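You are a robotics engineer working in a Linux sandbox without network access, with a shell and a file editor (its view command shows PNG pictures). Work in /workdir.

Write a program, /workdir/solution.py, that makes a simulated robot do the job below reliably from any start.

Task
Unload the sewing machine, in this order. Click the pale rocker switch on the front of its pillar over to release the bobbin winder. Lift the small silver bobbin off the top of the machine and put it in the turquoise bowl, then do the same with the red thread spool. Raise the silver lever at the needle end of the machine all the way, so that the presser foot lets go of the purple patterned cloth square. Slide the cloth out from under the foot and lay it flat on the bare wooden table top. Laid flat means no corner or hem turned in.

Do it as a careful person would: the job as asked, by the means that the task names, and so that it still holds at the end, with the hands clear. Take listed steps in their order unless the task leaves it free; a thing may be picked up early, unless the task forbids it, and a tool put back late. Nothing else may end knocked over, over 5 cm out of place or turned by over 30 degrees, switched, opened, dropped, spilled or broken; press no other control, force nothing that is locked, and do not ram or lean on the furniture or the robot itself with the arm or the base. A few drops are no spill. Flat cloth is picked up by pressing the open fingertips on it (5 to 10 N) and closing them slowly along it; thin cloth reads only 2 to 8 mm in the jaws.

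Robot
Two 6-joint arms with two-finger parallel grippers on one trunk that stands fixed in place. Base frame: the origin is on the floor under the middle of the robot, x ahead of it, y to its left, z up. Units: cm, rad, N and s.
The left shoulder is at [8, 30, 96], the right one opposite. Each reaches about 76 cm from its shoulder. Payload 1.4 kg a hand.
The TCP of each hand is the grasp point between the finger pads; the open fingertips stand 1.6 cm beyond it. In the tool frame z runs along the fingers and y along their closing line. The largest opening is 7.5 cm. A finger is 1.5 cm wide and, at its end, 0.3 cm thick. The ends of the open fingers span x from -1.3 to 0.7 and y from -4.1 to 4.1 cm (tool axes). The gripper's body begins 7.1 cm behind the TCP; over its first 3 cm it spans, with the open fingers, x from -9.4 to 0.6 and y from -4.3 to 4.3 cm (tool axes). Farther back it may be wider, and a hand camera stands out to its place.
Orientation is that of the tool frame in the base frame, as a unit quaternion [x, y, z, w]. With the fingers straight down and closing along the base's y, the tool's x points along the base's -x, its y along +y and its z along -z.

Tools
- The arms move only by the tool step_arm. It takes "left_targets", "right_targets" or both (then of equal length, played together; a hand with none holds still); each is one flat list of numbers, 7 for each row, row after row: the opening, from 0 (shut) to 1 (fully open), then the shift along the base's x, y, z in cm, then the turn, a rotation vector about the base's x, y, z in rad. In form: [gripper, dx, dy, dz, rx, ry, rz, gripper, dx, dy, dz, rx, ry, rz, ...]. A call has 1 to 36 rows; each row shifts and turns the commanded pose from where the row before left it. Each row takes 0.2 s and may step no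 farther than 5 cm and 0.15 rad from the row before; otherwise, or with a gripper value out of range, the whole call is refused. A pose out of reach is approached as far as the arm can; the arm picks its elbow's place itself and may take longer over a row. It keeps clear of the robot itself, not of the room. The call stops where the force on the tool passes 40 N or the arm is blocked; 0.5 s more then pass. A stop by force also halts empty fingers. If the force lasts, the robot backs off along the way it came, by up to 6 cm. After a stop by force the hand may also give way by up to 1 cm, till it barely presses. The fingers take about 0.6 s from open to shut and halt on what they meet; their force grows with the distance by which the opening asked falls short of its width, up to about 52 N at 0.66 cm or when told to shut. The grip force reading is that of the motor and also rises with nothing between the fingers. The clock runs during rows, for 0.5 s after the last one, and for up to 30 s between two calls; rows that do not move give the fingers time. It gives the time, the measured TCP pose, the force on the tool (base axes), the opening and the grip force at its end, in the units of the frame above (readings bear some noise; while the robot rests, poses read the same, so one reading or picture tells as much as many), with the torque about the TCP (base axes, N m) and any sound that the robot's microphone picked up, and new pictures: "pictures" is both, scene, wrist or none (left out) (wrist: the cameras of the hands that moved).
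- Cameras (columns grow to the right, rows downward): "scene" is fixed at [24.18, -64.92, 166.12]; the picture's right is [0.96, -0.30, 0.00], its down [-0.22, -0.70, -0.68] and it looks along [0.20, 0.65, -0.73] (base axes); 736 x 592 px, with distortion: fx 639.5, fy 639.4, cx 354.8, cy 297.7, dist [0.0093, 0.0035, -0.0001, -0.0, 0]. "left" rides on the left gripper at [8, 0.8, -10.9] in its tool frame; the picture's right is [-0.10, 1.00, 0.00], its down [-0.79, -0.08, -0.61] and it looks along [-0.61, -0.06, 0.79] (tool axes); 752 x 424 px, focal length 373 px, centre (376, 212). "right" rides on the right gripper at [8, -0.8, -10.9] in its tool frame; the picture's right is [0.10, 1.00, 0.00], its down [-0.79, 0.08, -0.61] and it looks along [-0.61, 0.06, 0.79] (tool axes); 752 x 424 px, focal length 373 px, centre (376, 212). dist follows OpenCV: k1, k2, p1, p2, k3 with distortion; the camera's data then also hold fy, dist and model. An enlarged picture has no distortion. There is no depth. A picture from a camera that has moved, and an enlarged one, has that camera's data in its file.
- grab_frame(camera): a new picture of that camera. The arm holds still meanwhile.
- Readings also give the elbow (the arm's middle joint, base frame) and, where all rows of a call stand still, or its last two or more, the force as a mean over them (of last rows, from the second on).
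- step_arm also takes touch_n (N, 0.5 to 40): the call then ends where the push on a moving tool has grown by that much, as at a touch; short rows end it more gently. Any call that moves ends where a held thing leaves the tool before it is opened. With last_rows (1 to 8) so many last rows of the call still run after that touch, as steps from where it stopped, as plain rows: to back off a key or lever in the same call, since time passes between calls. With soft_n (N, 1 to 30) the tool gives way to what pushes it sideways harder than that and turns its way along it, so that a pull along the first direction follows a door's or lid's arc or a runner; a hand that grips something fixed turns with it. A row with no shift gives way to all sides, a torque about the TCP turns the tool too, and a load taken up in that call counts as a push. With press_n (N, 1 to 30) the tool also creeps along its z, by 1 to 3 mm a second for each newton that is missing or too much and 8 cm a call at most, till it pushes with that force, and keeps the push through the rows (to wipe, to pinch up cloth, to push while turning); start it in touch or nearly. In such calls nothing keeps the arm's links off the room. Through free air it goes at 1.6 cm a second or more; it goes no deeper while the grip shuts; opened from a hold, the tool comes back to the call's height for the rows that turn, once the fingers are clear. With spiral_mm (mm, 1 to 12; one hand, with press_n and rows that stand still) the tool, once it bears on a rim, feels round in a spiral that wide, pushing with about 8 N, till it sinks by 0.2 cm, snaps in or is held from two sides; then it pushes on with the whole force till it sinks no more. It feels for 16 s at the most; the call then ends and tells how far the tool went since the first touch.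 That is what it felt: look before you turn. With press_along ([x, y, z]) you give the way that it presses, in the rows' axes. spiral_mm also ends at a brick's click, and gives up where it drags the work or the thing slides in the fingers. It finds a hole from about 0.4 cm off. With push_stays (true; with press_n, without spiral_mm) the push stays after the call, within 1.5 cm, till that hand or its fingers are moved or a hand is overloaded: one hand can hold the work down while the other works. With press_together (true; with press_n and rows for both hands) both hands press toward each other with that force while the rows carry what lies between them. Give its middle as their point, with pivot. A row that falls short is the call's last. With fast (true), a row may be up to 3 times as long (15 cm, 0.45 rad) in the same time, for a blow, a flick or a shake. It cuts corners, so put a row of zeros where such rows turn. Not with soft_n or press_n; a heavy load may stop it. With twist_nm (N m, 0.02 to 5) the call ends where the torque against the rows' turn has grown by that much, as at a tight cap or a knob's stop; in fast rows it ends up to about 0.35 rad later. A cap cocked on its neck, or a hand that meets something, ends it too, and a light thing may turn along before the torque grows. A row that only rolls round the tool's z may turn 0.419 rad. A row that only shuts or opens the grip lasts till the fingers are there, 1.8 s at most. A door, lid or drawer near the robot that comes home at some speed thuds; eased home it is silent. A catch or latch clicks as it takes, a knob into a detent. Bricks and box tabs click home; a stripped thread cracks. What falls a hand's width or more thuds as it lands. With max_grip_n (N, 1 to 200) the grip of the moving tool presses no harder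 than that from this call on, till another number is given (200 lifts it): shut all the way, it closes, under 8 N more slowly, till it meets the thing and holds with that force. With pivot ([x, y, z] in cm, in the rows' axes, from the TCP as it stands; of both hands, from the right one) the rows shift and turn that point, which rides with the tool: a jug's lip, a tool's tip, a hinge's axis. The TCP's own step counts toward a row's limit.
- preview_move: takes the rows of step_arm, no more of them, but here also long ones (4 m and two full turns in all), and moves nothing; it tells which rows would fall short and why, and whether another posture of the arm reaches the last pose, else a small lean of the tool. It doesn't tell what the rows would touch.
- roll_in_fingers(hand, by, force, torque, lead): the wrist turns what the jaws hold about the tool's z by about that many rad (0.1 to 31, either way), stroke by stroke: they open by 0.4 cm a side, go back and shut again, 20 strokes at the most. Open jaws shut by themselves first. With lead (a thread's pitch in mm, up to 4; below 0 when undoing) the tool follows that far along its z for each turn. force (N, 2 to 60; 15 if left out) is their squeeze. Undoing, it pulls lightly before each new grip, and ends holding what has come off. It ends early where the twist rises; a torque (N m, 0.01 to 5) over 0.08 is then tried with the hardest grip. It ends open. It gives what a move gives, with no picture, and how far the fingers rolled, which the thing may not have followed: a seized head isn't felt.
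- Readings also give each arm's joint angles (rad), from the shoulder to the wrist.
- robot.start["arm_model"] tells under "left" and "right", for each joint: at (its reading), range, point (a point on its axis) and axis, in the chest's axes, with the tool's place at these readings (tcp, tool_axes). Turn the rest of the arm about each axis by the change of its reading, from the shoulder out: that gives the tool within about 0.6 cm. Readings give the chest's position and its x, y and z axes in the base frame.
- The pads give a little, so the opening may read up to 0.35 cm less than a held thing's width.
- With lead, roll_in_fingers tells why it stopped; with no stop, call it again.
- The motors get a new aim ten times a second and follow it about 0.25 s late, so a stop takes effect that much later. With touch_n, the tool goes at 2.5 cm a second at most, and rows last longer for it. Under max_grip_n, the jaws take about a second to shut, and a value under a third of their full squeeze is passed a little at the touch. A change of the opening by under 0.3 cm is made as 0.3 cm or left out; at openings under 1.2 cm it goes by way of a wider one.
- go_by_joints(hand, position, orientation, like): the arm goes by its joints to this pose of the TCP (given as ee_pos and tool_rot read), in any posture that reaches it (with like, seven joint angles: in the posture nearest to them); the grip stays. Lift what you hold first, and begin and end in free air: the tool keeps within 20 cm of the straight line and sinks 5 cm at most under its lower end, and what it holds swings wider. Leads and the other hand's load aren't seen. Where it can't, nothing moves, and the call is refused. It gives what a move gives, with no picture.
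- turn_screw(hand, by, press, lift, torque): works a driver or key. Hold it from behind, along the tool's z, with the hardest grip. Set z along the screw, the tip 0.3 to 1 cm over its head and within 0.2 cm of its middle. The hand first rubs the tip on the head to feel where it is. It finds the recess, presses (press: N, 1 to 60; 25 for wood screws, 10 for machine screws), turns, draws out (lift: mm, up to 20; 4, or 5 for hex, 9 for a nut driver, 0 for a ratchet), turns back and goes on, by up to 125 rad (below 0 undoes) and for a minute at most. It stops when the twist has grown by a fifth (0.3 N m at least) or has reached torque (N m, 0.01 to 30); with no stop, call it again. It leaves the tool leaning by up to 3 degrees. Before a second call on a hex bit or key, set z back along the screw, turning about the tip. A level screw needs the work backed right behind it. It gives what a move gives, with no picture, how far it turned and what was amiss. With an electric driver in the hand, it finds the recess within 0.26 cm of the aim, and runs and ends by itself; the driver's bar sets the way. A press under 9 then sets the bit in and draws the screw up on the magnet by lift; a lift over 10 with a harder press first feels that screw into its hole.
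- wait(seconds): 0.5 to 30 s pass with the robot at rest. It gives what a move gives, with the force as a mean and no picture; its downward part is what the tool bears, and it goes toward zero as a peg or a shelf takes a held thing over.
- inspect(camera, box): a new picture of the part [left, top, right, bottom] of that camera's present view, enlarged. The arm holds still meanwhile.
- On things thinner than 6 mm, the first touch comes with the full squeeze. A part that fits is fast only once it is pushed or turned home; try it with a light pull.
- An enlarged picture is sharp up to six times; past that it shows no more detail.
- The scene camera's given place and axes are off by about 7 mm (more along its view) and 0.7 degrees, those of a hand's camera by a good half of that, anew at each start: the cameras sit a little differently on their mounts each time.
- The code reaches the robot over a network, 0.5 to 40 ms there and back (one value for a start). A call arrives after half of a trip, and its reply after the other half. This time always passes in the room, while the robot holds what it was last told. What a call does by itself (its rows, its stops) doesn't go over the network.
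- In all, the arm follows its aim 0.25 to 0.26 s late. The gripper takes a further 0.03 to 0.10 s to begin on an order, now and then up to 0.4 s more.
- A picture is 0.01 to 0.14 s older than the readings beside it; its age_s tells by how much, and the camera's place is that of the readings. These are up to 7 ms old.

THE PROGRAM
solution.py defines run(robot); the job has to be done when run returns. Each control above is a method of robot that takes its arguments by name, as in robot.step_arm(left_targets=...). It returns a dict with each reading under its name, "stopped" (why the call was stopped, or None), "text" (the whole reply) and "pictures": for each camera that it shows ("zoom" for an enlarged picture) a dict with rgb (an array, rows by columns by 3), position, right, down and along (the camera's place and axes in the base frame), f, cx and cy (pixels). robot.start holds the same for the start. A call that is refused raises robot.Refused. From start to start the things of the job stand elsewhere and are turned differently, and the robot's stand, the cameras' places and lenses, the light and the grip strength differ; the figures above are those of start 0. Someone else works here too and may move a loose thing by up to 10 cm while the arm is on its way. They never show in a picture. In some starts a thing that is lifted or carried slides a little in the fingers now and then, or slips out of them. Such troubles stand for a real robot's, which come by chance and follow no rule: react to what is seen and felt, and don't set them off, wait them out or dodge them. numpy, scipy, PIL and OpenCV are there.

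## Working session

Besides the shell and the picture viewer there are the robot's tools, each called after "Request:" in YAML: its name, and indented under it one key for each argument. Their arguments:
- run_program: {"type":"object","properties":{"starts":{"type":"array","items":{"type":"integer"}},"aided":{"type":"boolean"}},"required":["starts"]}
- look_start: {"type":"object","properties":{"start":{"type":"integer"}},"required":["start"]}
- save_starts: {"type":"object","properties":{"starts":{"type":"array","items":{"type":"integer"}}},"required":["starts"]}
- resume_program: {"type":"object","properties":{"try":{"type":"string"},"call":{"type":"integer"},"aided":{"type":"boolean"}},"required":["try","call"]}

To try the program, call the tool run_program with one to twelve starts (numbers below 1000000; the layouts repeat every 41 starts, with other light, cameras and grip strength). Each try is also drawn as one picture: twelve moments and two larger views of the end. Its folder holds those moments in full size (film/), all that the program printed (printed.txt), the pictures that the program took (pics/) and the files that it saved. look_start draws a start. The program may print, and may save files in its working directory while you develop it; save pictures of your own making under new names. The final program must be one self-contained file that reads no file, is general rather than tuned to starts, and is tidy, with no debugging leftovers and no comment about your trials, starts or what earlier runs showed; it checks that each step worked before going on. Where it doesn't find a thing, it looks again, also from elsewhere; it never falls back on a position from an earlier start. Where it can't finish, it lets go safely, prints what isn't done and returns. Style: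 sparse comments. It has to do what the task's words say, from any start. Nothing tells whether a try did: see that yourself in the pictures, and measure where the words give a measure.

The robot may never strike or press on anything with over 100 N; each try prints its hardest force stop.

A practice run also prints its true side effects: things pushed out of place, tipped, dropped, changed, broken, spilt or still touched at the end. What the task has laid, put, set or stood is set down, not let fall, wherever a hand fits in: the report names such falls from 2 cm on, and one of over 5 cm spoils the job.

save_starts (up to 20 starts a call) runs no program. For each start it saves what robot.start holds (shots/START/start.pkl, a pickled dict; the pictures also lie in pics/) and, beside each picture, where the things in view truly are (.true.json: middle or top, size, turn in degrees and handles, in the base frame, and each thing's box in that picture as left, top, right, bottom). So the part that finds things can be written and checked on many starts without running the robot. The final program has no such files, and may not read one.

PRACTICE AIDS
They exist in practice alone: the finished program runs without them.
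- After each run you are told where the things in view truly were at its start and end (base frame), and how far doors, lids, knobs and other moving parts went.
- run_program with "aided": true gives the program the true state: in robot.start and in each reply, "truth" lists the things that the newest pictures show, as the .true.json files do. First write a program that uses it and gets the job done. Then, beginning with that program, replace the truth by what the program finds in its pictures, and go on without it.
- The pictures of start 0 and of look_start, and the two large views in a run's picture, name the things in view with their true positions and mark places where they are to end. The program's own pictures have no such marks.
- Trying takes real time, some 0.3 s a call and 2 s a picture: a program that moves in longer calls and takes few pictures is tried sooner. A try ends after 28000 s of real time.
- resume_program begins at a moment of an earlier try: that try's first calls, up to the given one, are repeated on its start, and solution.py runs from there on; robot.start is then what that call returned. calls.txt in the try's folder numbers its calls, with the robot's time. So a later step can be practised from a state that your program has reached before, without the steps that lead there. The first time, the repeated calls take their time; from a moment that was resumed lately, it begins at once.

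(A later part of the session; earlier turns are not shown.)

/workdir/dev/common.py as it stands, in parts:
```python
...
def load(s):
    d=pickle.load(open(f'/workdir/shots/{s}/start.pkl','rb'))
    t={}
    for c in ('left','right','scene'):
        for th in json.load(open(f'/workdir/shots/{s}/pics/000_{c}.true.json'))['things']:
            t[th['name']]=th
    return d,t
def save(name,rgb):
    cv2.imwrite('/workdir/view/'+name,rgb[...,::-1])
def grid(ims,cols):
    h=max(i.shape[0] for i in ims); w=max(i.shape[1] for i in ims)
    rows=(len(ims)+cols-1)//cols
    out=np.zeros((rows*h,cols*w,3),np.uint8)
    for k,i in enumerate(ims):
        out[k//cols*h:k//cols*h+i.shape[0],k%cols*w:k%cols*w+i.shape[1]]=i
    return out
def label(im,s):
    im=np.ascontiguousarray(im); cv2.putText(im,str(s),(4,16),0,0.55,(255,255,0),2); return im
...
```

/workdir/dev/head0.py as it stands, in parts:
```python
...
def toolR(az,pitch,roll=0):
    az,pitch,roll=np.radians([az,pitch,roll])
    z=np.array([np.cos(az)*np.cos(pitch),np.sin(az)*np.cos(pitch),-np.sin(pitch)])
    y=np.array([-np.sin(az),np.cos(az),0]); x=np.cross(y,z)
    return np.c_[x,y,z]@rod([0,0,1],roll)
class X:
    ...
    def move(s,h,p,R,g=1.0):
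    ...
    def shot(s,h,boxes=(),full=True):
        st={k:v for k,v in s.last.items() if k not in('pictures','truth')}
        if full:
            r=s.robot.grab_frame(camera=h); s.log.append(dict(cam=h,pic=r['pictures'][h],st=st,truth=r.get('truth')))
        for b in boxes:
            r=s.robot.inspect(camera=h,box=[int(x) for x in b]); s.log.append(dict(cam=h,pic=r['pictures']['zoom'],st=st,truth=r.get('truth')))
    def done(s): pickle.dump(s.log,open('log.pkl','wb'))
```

View /workdir/view/a.png

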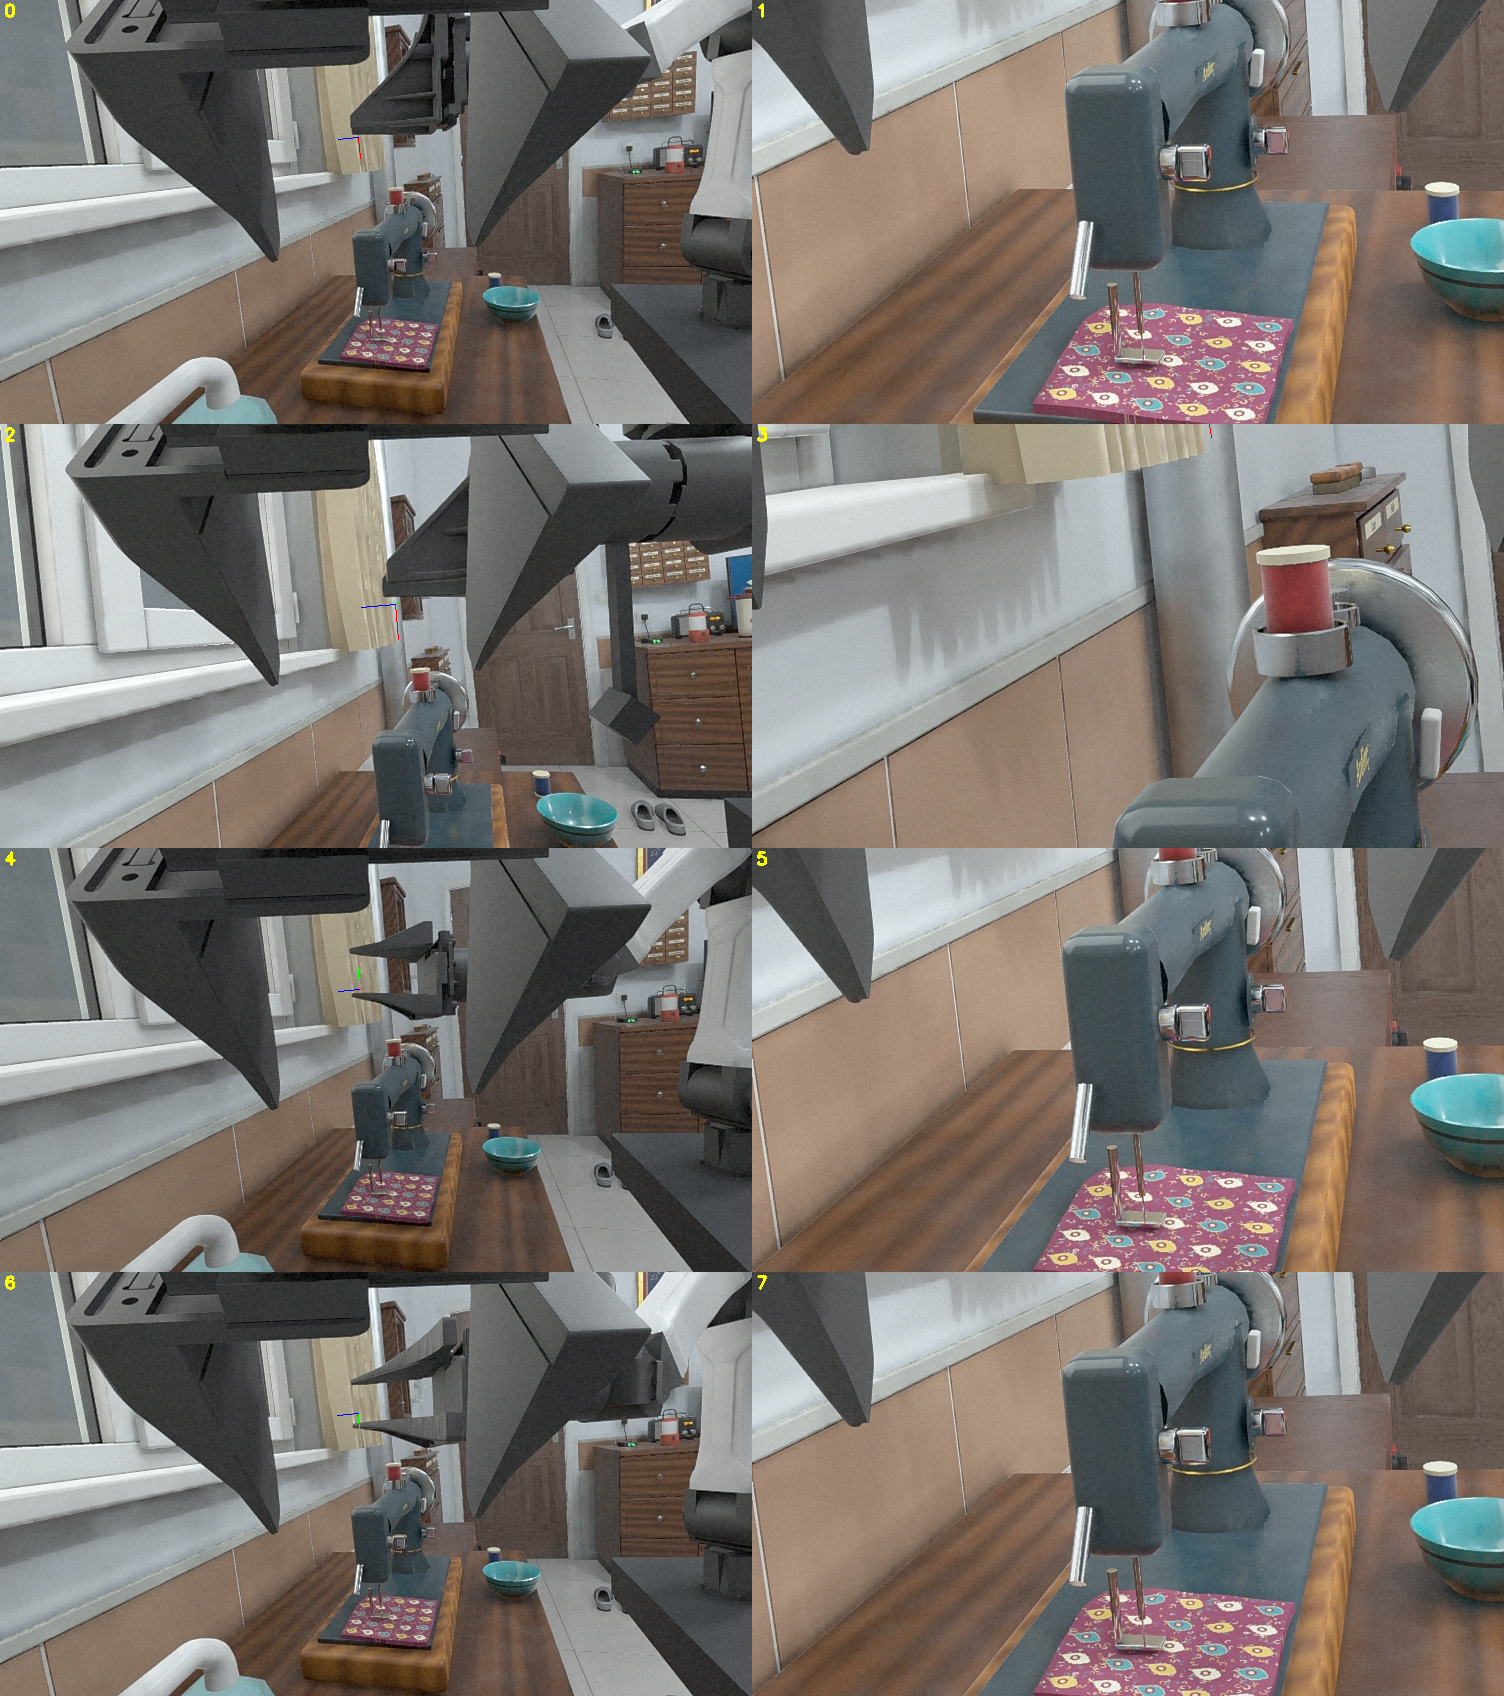

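View /workdir/view/b.png

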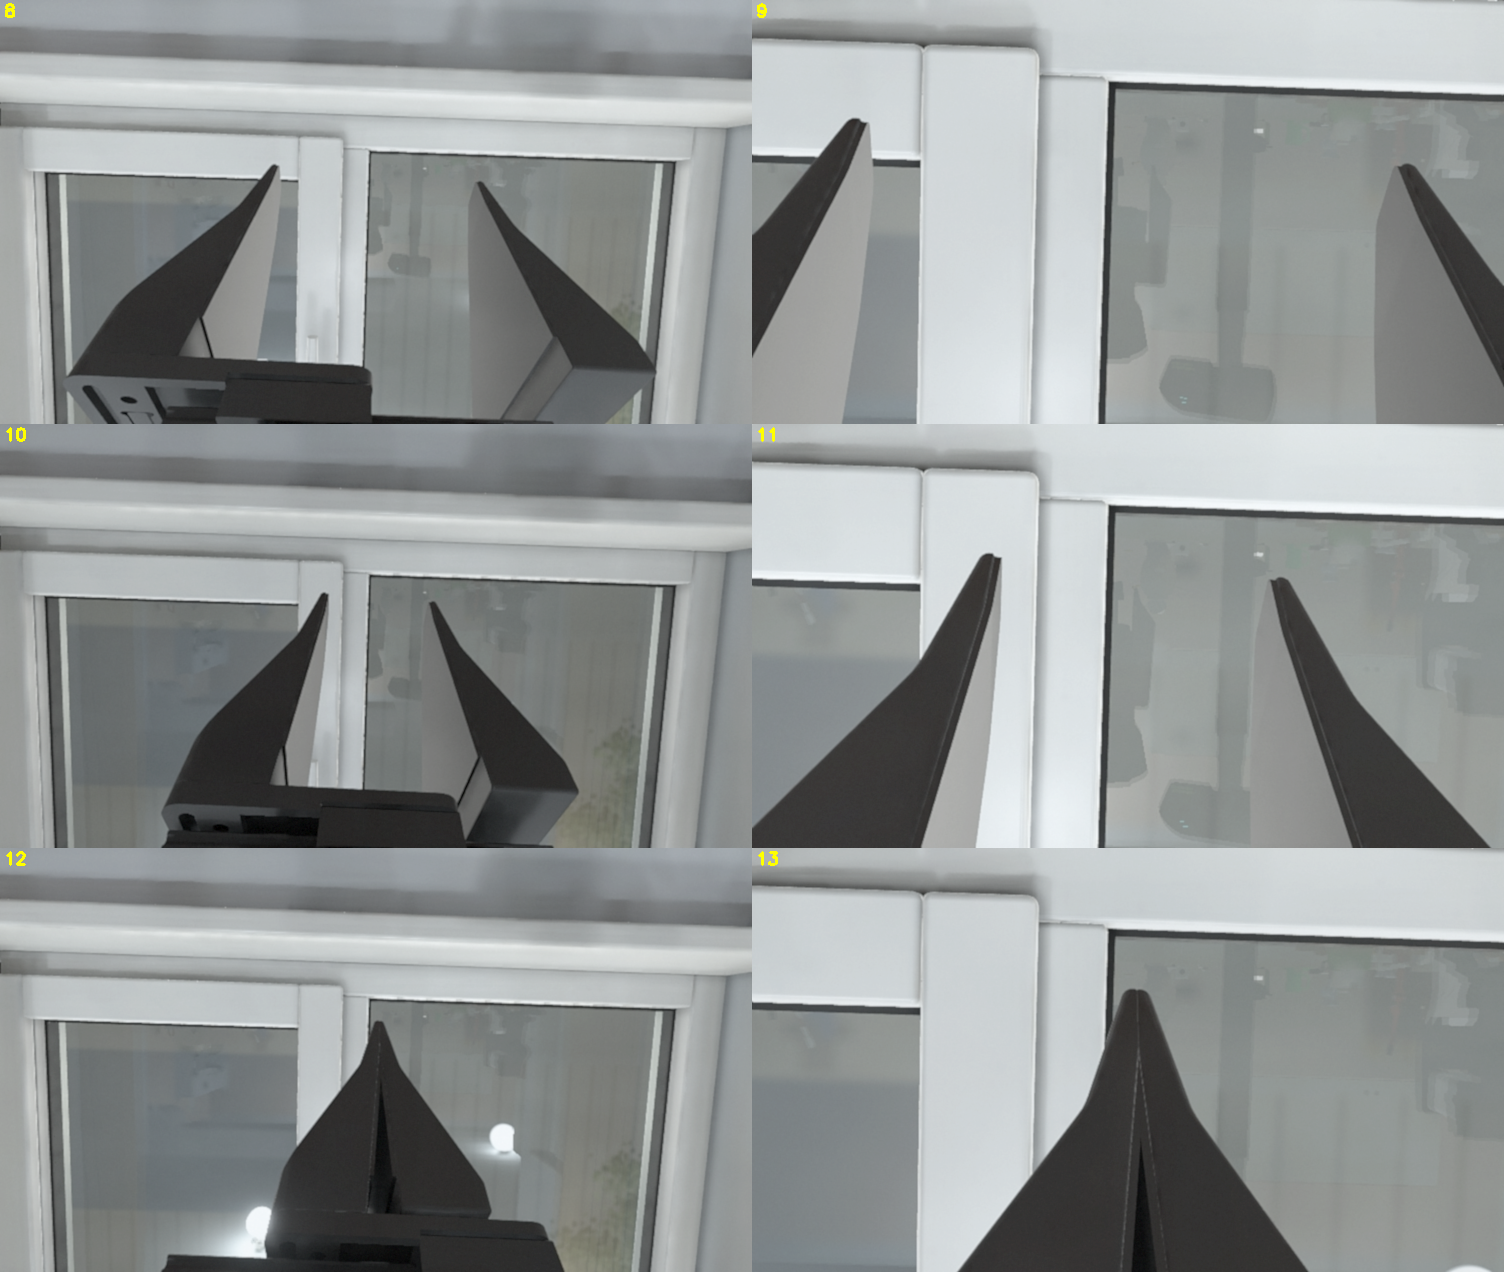

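```bash
cd /workdir && cat dev/head0.py > solution.py; cat >> solution.py <<'EOF'
def run(robot):
    x=X(robot)
    t={th['name']:th for th in robot.start['truth']} if isinstance(robot.start['truth'],list) else {th['name']:th for th in robot.start['truth']['things']}
    m=t['sewing machine']; yaw=np.radians(m['yaw']); o=np.r_[m['centre'][:2],0]
    u=np.array([np.cos(yaw),np.sin(yaw),0]); v=np.array([-u[1],u[0],0]); V=m['yaw']+90
    W=lambda a,b,c:o+a*u+b*v+np.array([0,0,c])
    x.move('left',[39.8,30,104],toolR(0,90)); x.move('right',[39.8,-30,104],toolR(0,90))
    x.move('left',[30,40,108],toolR(10,70)); x.move('right',[28,-50,104],toolR(-40,70))
    pic=robot.start['pictures']['scene']
    def box(P,r):
        d=P-pic['position']; z=d@pic['along']; c=np.array([pic['cx']+pic['f']*(d@pic['right'])/z,pic['cy']+pic['f']*(d@pic['down'])/z])
        w=r*pic['f']/z; h=w*0.8
        c=np.clip(c,[w,h],[736-w,592-h]); return [c[0]-w,c[1]-h,c[0]+w,c[1]+h]
    x.shot('scene',[box(W(2,0,88),29),box(W(11,0,96),12),box(W(-14,0,89),12)])
    for p,az,pt,g in ((W(0,-24,104),0,60,1),(W(2,-24,96),0,40,1),(W(10,-14,97),-15,35,0),(W(10.5,-9.5,96.5),-15,25,0),(W(9,-10,104),-28,25,0.5),(W(10,-6,104),-28,12,0.5),(W(11.5,-2,105),-28,5,0.5),(W(3,-7,106),-22,25,0.7),(W(5,-15,106),-22,45,0.7),(W(8,-20,92),-35,70,0.4),(W(8,-20,86),-35,70,0.4),(W(-10,-18,92),-8,55,0.5),(W(-12,-12,88),-8,40,0.5),(W(-10,-22,104),-8,55,1)):
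        x.move('right',p,toolR(V+az,pt),g); x.shot('right')
    x.move('right',[28,-50,104],toolR(-40,70))
    for p,az,pt,g in ((W(-30,-6,104),-70,60,1),(W(-27,-4,94),-65,45,0),(W(-23,-2,90),-60,30,0),(W(-23,-10,90),-70,50,0.5),(W(-22,-9,86),-80,40,0.5),(W(-32,-12,84),-80,70,0.5),(W(-25,-3,106),-75,40,1),(W(-15,-3,110),-75,40,1)):
        x.move('left',p,toolR(V+az,pt),g); x.shot('left')
    x.done()
EOF
```

```text
(no output)
```

Request:
run_program:
  starts: [4,8]
  aided: true

```text
start 4: the program ran to its end; ended at 63 s after 53 calls; force stops 0; side effects: none; picture: runs/007_start4/film.png
truly, at the start (base frame, cm): bobbin winder clutch middle [62.8, -15.0, 95.0], turned to 16.0 degrees (shut 0.0, open 16.0); bobbin middle [66.8, -13.1, 101.2], turned -135.0 degrees; turquoise bowl middle [49.3, -24.8, 78.5], turned -119.0 degrees; red thread spool middle [61.5, -7.8, 102.4], turned -135.0 degrees; unsewn pot holder middle [48.2, 3.2, 81.8], its own corners [[38.8, 3.6, 81.9], [47.7, -5.6, 81.8], [57.2, 2.8, 81.8], [48.4, 12.0, 81.8]], 100% lying open; mending table top [33.2, 21.9, 76.0], turned -45.0 degrees; iron heat dial middle [37.8, 35.7, 83.9], turned to 0.0 degrees (shut 0.0, open 270.0); iron middle [36.8, 36.8, 83.6], turned -45.0 degrees; blue thread spool middle [63.6, -35.4, 78.2], turned -135.0 degrees; stitch length knob middle [62.4, -15.4, 89.0], turned to 0.0 degrees (shut 0.0, open 180.0); iron cord middle [25.3, 59.9, 80.9]; presser foot middle [49.2, 5.4, 83.7], slid to 1.2 (shut 0.0, open 1.2); thread tension knob middle [45.7, 2.6, 94.5], turned to 0.0 degrees (shut 0.0, open 240.0); sewing machine middle [58.0, -4.2, 88.7], turned -45.0 degrees; sewing machine flywheel middle [70.4, -16.6, 96.5],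 turned to -0.0 degrees (shut 0.0, open 360.0); thread drawer middle [62.5, -23.8, 62.8], slid to 0.0 (shut 0.0, open 32.8)
truly, at the end (base frame, cm): bobbin winder clutch middle [62.8, -15.0, 95.0], turned to 16.0 degrees (shut 0.0, open 16.0); bobbin middle [66.8, -13.1, 101.2], turned -135.0 degrees; turquoise bowl middle [49.3, -24.8, 78.5], turned -119.0 degrees; red thread spool middle [61.5, -7.8, 102.4], turned -135.0 degrees; unsewn pot holder middle [48.2, 3.2, 81.8], its own corners [[38.8, 3.6, 81.9], [47.7, -5.6, 81.8], [57.2, 2.8, 81.8], [48.4, 12.0, 81.8]], 100% lying open; mending table top [33.2, 21.9, 76.0], turned -45.0 degrees; thread tension knob middle [45.7, 2.6, 94.5], turned to 0.0 degrees (shut 0.0, open 240.0); presser foot middle [49.2, 5.4, 83.7], slid to 1.2 (shut 0.0, open 1.2); sewing machine middle [58.0, -4.2, 88.7], turned -45.0 degrees; stitch length knob middle [62.4, -15.4, 89.0], turned to 0.0 degrees (shut 0.0, open 180.0); sewing machine flywheel middle [70.4, -16.6, 96.5], turned to -0.0 degrees (shut 0.0, open 360.0); iron heat dial middle [37.8, 35.7, 83.9], turned to 0.0 degrees (shut 0.0, open 270.0); iron middle [36.8, 36.8, 83.6], turned -45.0 degrees; sewing machine crank middle [74.9, -21.2, 91.2], turned to -0.0 degrees (shut 0.0, open 360.0)
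truly, parts that move: bobbin winder clutch turns from 0 (shut) to 16 (open) degrees: 16 at the start, 16 to 16 on the way, 16 at the end; iron heat dial turns from 0 (shut) to 270 (open) degrees: 0 at the start, 0 to 0 on the way, 0 at the end; stitch length knob turns from 0 (shut) to 180 (open) degrees: 0 at the start, 0 to 0 on the way, 0 at the end; presser foot slides from 0 (shut) to 12 (open) mm: 12 at the start, 12 to 12 on the way, 12 at the end; thread tension knob turns from 0 (shut) to 240 (open) degrees: 0 at the start, 0 to 0 on the way, 0 at the end; sewing machine flywheel turns from 0 (shut) to 360 (open) degrees: -0 at the start, -0 to -0 on the way, -0 at the end; thread drawer slides from 0 (shut) to 328 (open) mm: 0 at the start, 0 to 0 on the way, 0 at the end; sewing machine crank turns from 0 (shut) to 360 (open) degrees: -0 at the start, -0 to -0 on the way, -0 at the end
left err [-1.58 -0.1  -2.39] [ 0.3 -0.3 -0.2] None [-5.6, 0.4, -3.4] 7.49
right err [-0.09 -0.2  -3.17] [-0.2 -0.2  0.1] None [-2.3, 0.4, -1.7] 7.49
left err [-1.39 -0.15 -2.56] [0.4 0.1 0.2] None [2.6, 1.0, 3.3] 7.49
right err [-0.07 -0.16 -3.09] [ 0.2  0.3 -0.5] None [1.3, -1.8, 1.2] 7.49
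right err [-0.43 -0.3  -3.35] [ 0.   0.3 -0.6] None [-3.5, -1.3, -2.3] 7.49
right err [-0.03  0.   -3.29] [ 0.1  0.2 -0. ] None [2.9, -0.4, 0.6] 7.49
right err [-0.58 -0.27 -3.24] [0.3 0.2 0.1] None [-3.5, -0.7, -0.5] 0.0
right err [-0.06 -0.35 -2.66] [ 0.  -0.6  0. ] None [-0.4, 0.2, 2.8] 0.0
right err [-0.01 -0.3  -3.95] [0.  0.3 0.2] None [1.2, 0.1, -1.1] 3.8
right err [-0.14 -0.15 -2.49] [-0.  -0.4  0.1] None [-0.6, 0.2, 1.2] 3.8
right err [-0.39 -0.22 -2.94] [-0.1 -0.   0.2] None [-4.4, -2.3, 0.0] 3.8
right err [-0.11 -0.12 -4.25] [-0.   0.8 -0.2] None [0.8, -0.2, -1.4] 5.21
right err [-0.15  0.15 -3.53] [ 0.   0.1 -0.2] None [-0.7, -0.5, -1.6] 5.21
right err [-0.23  0.23 -2.86] [ 0.4 -0.6  0.4] None [-4.7, -0.6, -0.7] 3.0
right err [ 0.1   0.28 -2.63] [ 0.4 -0.8  0.4] None [-0.8, -0.2, 1.6] 3.0
right err [-0.28 -0.07 -3.53] [-0.2  0.3 -0.3] None [3.9, 1.2, 0.7] 3.69
right err [ 0.01 -0.25 -2.7 ] [ 0.2 -0.2 -0. ] None [0.4, -0.6, 1.5] 3.69
right err [-0.22  0.15 -3.54] [ 0.1  0.2 -0.2] None [-0.4, 0.2, -2.8] 7.49
right err [-0.26  0.43 -3.02] [-0.2 -0.2  0.4] None [-1.5, 2.2, -2.2] 7.49
left err [-1.63  0.01 -2.7 ] [ 0.   0.2 -0.4] None [-1.8, 3.6, -2.7] 7.49
left err [-1.17 -0.37 -2.11] [-0.5 -0.6 -0.8] None [-0.2, -0.2, 1.1] 0.0
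left err [-1.12 -0.18 -2.13] [-0.4 -0.7 -0.1] None [0.7, 1.2, 3.1] 0.0
left err [-1.42  0.13 -2.42] [ 0.1 -0.6 -0.1] None [-1.5, 2.9, -0.5] 3.8
left err [-1.27 -0.34 -1.99] [-0.4 -0.6  0.1] None [0.5, -0.6, 2.8] 3.8
left err [-1.34  0.25 -2.48] [ 0.1 -0.5  0.2] None [-1.1, 1.5, -1.2] 3.8
left err [-1.31 -0.07 -3.02] [0.6 0.4 0.3] None [-0.4, -0.4, -2.2] 7.49
left err [-1.4   0.06 -2.45] [-0.4 -0.4 -0.2] None [-1.9, 1.5, -3.0] 7.49

start 8: the program ran to its end; ended at 63 s after 53 calls; force stops 0; side effects: none; picture: runs/007_start8/film.png
truly, at the start (base frame, cm): bobbin winder clutch middle [62.8, -7.9, 95.0], turned to 16.0 degrees (shut 0.0, open 16.0); bobbin middle [66.8, -6.0, 101.2], turned -135.0 degrees; turquoise bowl middle [51.1, -19.8, 78.5], turned 33.0 degrees; red thread spool middle [61.5, -0.7, 102.4], turned -135.0 degrees; presser foot lever middle [46.3, 16.2, 90.3], turned to 50.0 degrees (shut 0.0, open 50.0); unsewn pot holder middle [48.2, 10.3, 81.8], its own corners [[38.8, 10.7, 81.9], [47.7, 1.4, 81.8], [57.2, 9.9, 81.8], [48.4, 19.1, 81.8]], 100% lying open; mending table top [33.2, 29.0, 76.0], turned -45.0 degrees; iron heat dial middle [37.8, 42.8, 83.9], turned to 0.0 degrees (shut 0.0, open 270.0); iron middle [36.8, 43.8, 83.6], turned -45.0 degrees; presser foot middle [49.2, 12.5, 83.7], slid to 1.2 (shut 0.0, open 1.2); thread tension knob middle [45.7, 9.7, 94.5], turned to 0.0 degrees (shut 0.0, open 240.0); blue thread spool middle [63.6, -28.3, 78.2], turned -135.0 degrees; stitch length knob middle [62.4, -8.3, 89.0], turned to 0.0 degrees (shut 0.0, open 180.0); sewing machine middle [58.0, 2.8, 88.7], turned -45.0 degrees; thread drawer middle [62.5, -16.7, 62.8], slid to 0.0 (shut 0.0,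 open 32.8); sewing machine flywheel middle [70.4, -9.5, 96.5], turned to -0.0 degrees (shut 0.0, open 360.0)
truly, at the end (base frame, cm): bobbin winder clutch middle [62.8, -7.9, 95.0], turned to 16.0 degrees (shut 0.0, open 16.0); bobbin middle [66.8, -6.0, 101.2], turned -135.0 degrees; turquoise bowl middle [51.1, -19.8, 78.5], turned 33.0 degrees; red thread spool middle [61.5, -0.7, 102.4], turned -135.0 degrees; presser foot lever middle [46.3, 16.2, 90.3], turned to 50.0 degrees (shut 0.0, open 50.0); unsewn pot holder middle [48.2, 10.3, 81.8], its own corners [[38.8, 10.7, 81.9], [47.7, 1.4, 81.8], [57.2, 9.9, 81.8], [48.4, 19.1, 81.8]], 100% lying open; mending table top [33.2, 29.0, 76.0], turned -45.0 degrees; thread tension knob middle [45.7, 9.7, 94.5], turned to 0.0 degrees (shut 0.0, open 240.0); presser foot middle [49.2, 12.5, 83.7], slid to 1.2 (shut 0.0, open 1.2); sewing machine middle [58.0, 2.8, 88.7], turned -45.0 degrees; stitch length knob middle [62.4, -8.3, 89.0], turned to 0.0 degrees (shut 0.0, open 180.0); sewing machine flywheel middle [70.4, -9.5, 96.5], turned to 0.0 degrees (shut 0.0, open 360.0); iron middle [36.8, 43.8, 83.6], turned -45.0 degrees; sewing machine crank middle [74.9, -14.1, 91.2], turned to 0.0 degrees (shut 0.0, open 360.0)
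truly, parts that move: bobbin winder clutch turns from 0 (shut) to 16 (open) degrees: 16 at the start, 16 to 16 on the way, 16 at the end; presser foot lever turns from 0 (shut) to 50 (open) degrees: 50 at the start, 50 to 50 on the way, 50 at the end; iron heat dial turns from 0 (shut) to 270 (open) degrees: 0 at the start, 0 to 0 on the way, 0 at the end; presser foot slides from 0 (shut) to 12 (open) mm: 12 at the start, 12 to 12 on the way, 12 at the end; thread tension knob turns from 0 (shut) to 240 (open) degrees: 0 at the start, 0 to 0 on the way, 0 at the end; stitch length knob turns from 0 (shut) to 180 (open) degrees: 0 at the start, 0 to 0 on the way, 0 at the end; thread drawer slides from 0 (shut) to 328 (open) mm: 0 at the start, 0 to 0 on the way, 0 at the end; sewing machine flywheel turns from 0 (shut) to 360 (open) degrees: -0 at the start, -0 to -0 on the way, 0 at the end
left err [-0.08  0.17 -3.04] [-0.1 -0.5 -0. ] None [0.8, 0.5, 0.1] 7.49
right err [-0.25 -0.08 -3.07] [ 0.2 -0.2 -0.1] None [-6.5, -1.3, -3.7] 7.49
left err [-0.01  0.12 -3.07] [0.3 0.5 0.2] None [1.3, 0.8, 1.5] 7.49
right err [-0.02 -0.23 -2.97] [ 0.1  0.3 -0.3] None [2.2, -1.8, 0.9] 7.49
right err [-0.19 -0.18 -3.  ] [ 0.1  0.1 -0.5] None [-3.9, -2.1, -2.0] 7.49
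right err [ 0.07  0.21 -3.34] [-0.3  0.2 -0.1] None [4.2, 2.2, 0.2] 7.49
right err [-0.5  -0.02 -3.03] [ 0.3 -0.   0.8] None [-4.9, -1.4, -0.2] 0.0
right err [-0.24 -0.34 -2.6 ] [ 0.1 -0.4  0.2] None [-1.0, -1.5, 1.3] 0.0
right err [-0.01 -0.23 -3.72] [-0.   0.3  0.3] None [-0.6, -0.6, -2.8] 3.82
right err [ 0.1  -0.25 -2.34] [ 0.6 -0.6  0.1] None [-0.7, -0.4, 2.3] 3.82
right err [-0.29 -0.22 -2.91] [0.3 0.3 0.2] None [-5.0, -3.1, 1.0] 3.82
right err [ 0.01 -0.21 -4.21] [-0.5  0.8 -0.1] None [0.7, -1.4, -3.4] 5.18
right err [-0.13  0.18 -3.7 ] [-0.   0.3 -0.2] None [-0.7, 0.2, -2.8] 5.18
right err [-0.08  0.07 -2.69] [ 0.5 -0.5  0.6] None [-4.8, -1.1, -1.9] 2.99
right err [ 0.05  0.2  -2.4 ] [ 0.6 -0.7  0.3] None [-1.5, -0.1, 1.6] 2.99
right err [ 0.02  0.08 -3.23] [-0.   0.8 -0.1] None [2.8, 2.5, -0.2] 3.71
right err [ 0.09  0.14 -2.38] [ 0.5 -0.2  0.2] None [0.5, -1.2, 2.0] 3.71
right err [ 0.01 -0.11 -3.51] [-0.5  0.3 -0.2] None [-0.5, 0.6, -2.0] 7.49
right err [ 0.19  0.47 -3.1 ] [ 0.2 -0.4  0.4] None [-1.0, 1.6, -2.4] 7.49
left err [-0.15  0.05 -2.7 ] [-0.5 -0.4 -0.2] None [0.7, -0.2, 1.9] 7.49
left err [ 0.09 -0.09 -2.62] [-0.3 -0.5 -0.4] None [-0.1, -0.4, 1.4] 0.0
left err [ 0.28 -0.03 -2.64] [-0.2 -0.6 -0.2] None [-0.5, 0.3, 3.5] 0.0
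left err [-0.02  0.09 -3.02] [-0.2 -0.6 -0.1] None [-1.7, 1.9, -1.0] 3.82
left err [ 0.15 -0.09 -2.86] [-0.3 -0.5  0.4] None [0.2, 0.4, 1.9] 3.82
left err [-0.33  0.1  -3.41] [-0.4  0.3 -0.1] None [-0.2, 1.2, -0.8] 3.82
left err [-0.17  0.   -3.3 ] [ 0.2 -0.   0.2] None [0.3, -1.1, -0.1] 7.49
left err [-0.22  0.16 -3.14] [-0.3 -0.7 -0.2] None [-4.5, 2.7, -4.1] 7.49
```

```bash
cd /workdir/dev; python3 -c "
from common import *
log=pickle.load(open('/workdir/runs/007_start4/log.pkl','rb'))
print(len(log)); print(log[5]['truth'] and [(t['name'],t.get('box')) for t in (log[5]['truth'] if isinstance(log[5]['truth'],list) else log[5]['truth']['things'])])
ims=[label(cv2.resize(r['pic']['rgb'][::-1,::-1],None,fx=0.64,fy=0.64,interpolation=cv2.INTER_AREA),i+4) for i,r in enumerate(log[4:])]
save('a.png',grid(ims,4))
"
```

```text
26
[('bobbin winder clutch', None), ('bobbin', None), ('turquoise bowl', None), ('red thread spool', None), ('presser foot lever', None), ('unsewn pot holder', None), ('mending table', None), ('stitch length knob', None), ('iron heat dial', None), ('thread tension knob', None), ('sewing machine', None), ('iron plug', None), ('iron', None), ('sewing machine flywheel', None), ('blue thread spool', None), ('presser foot', None)]
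```

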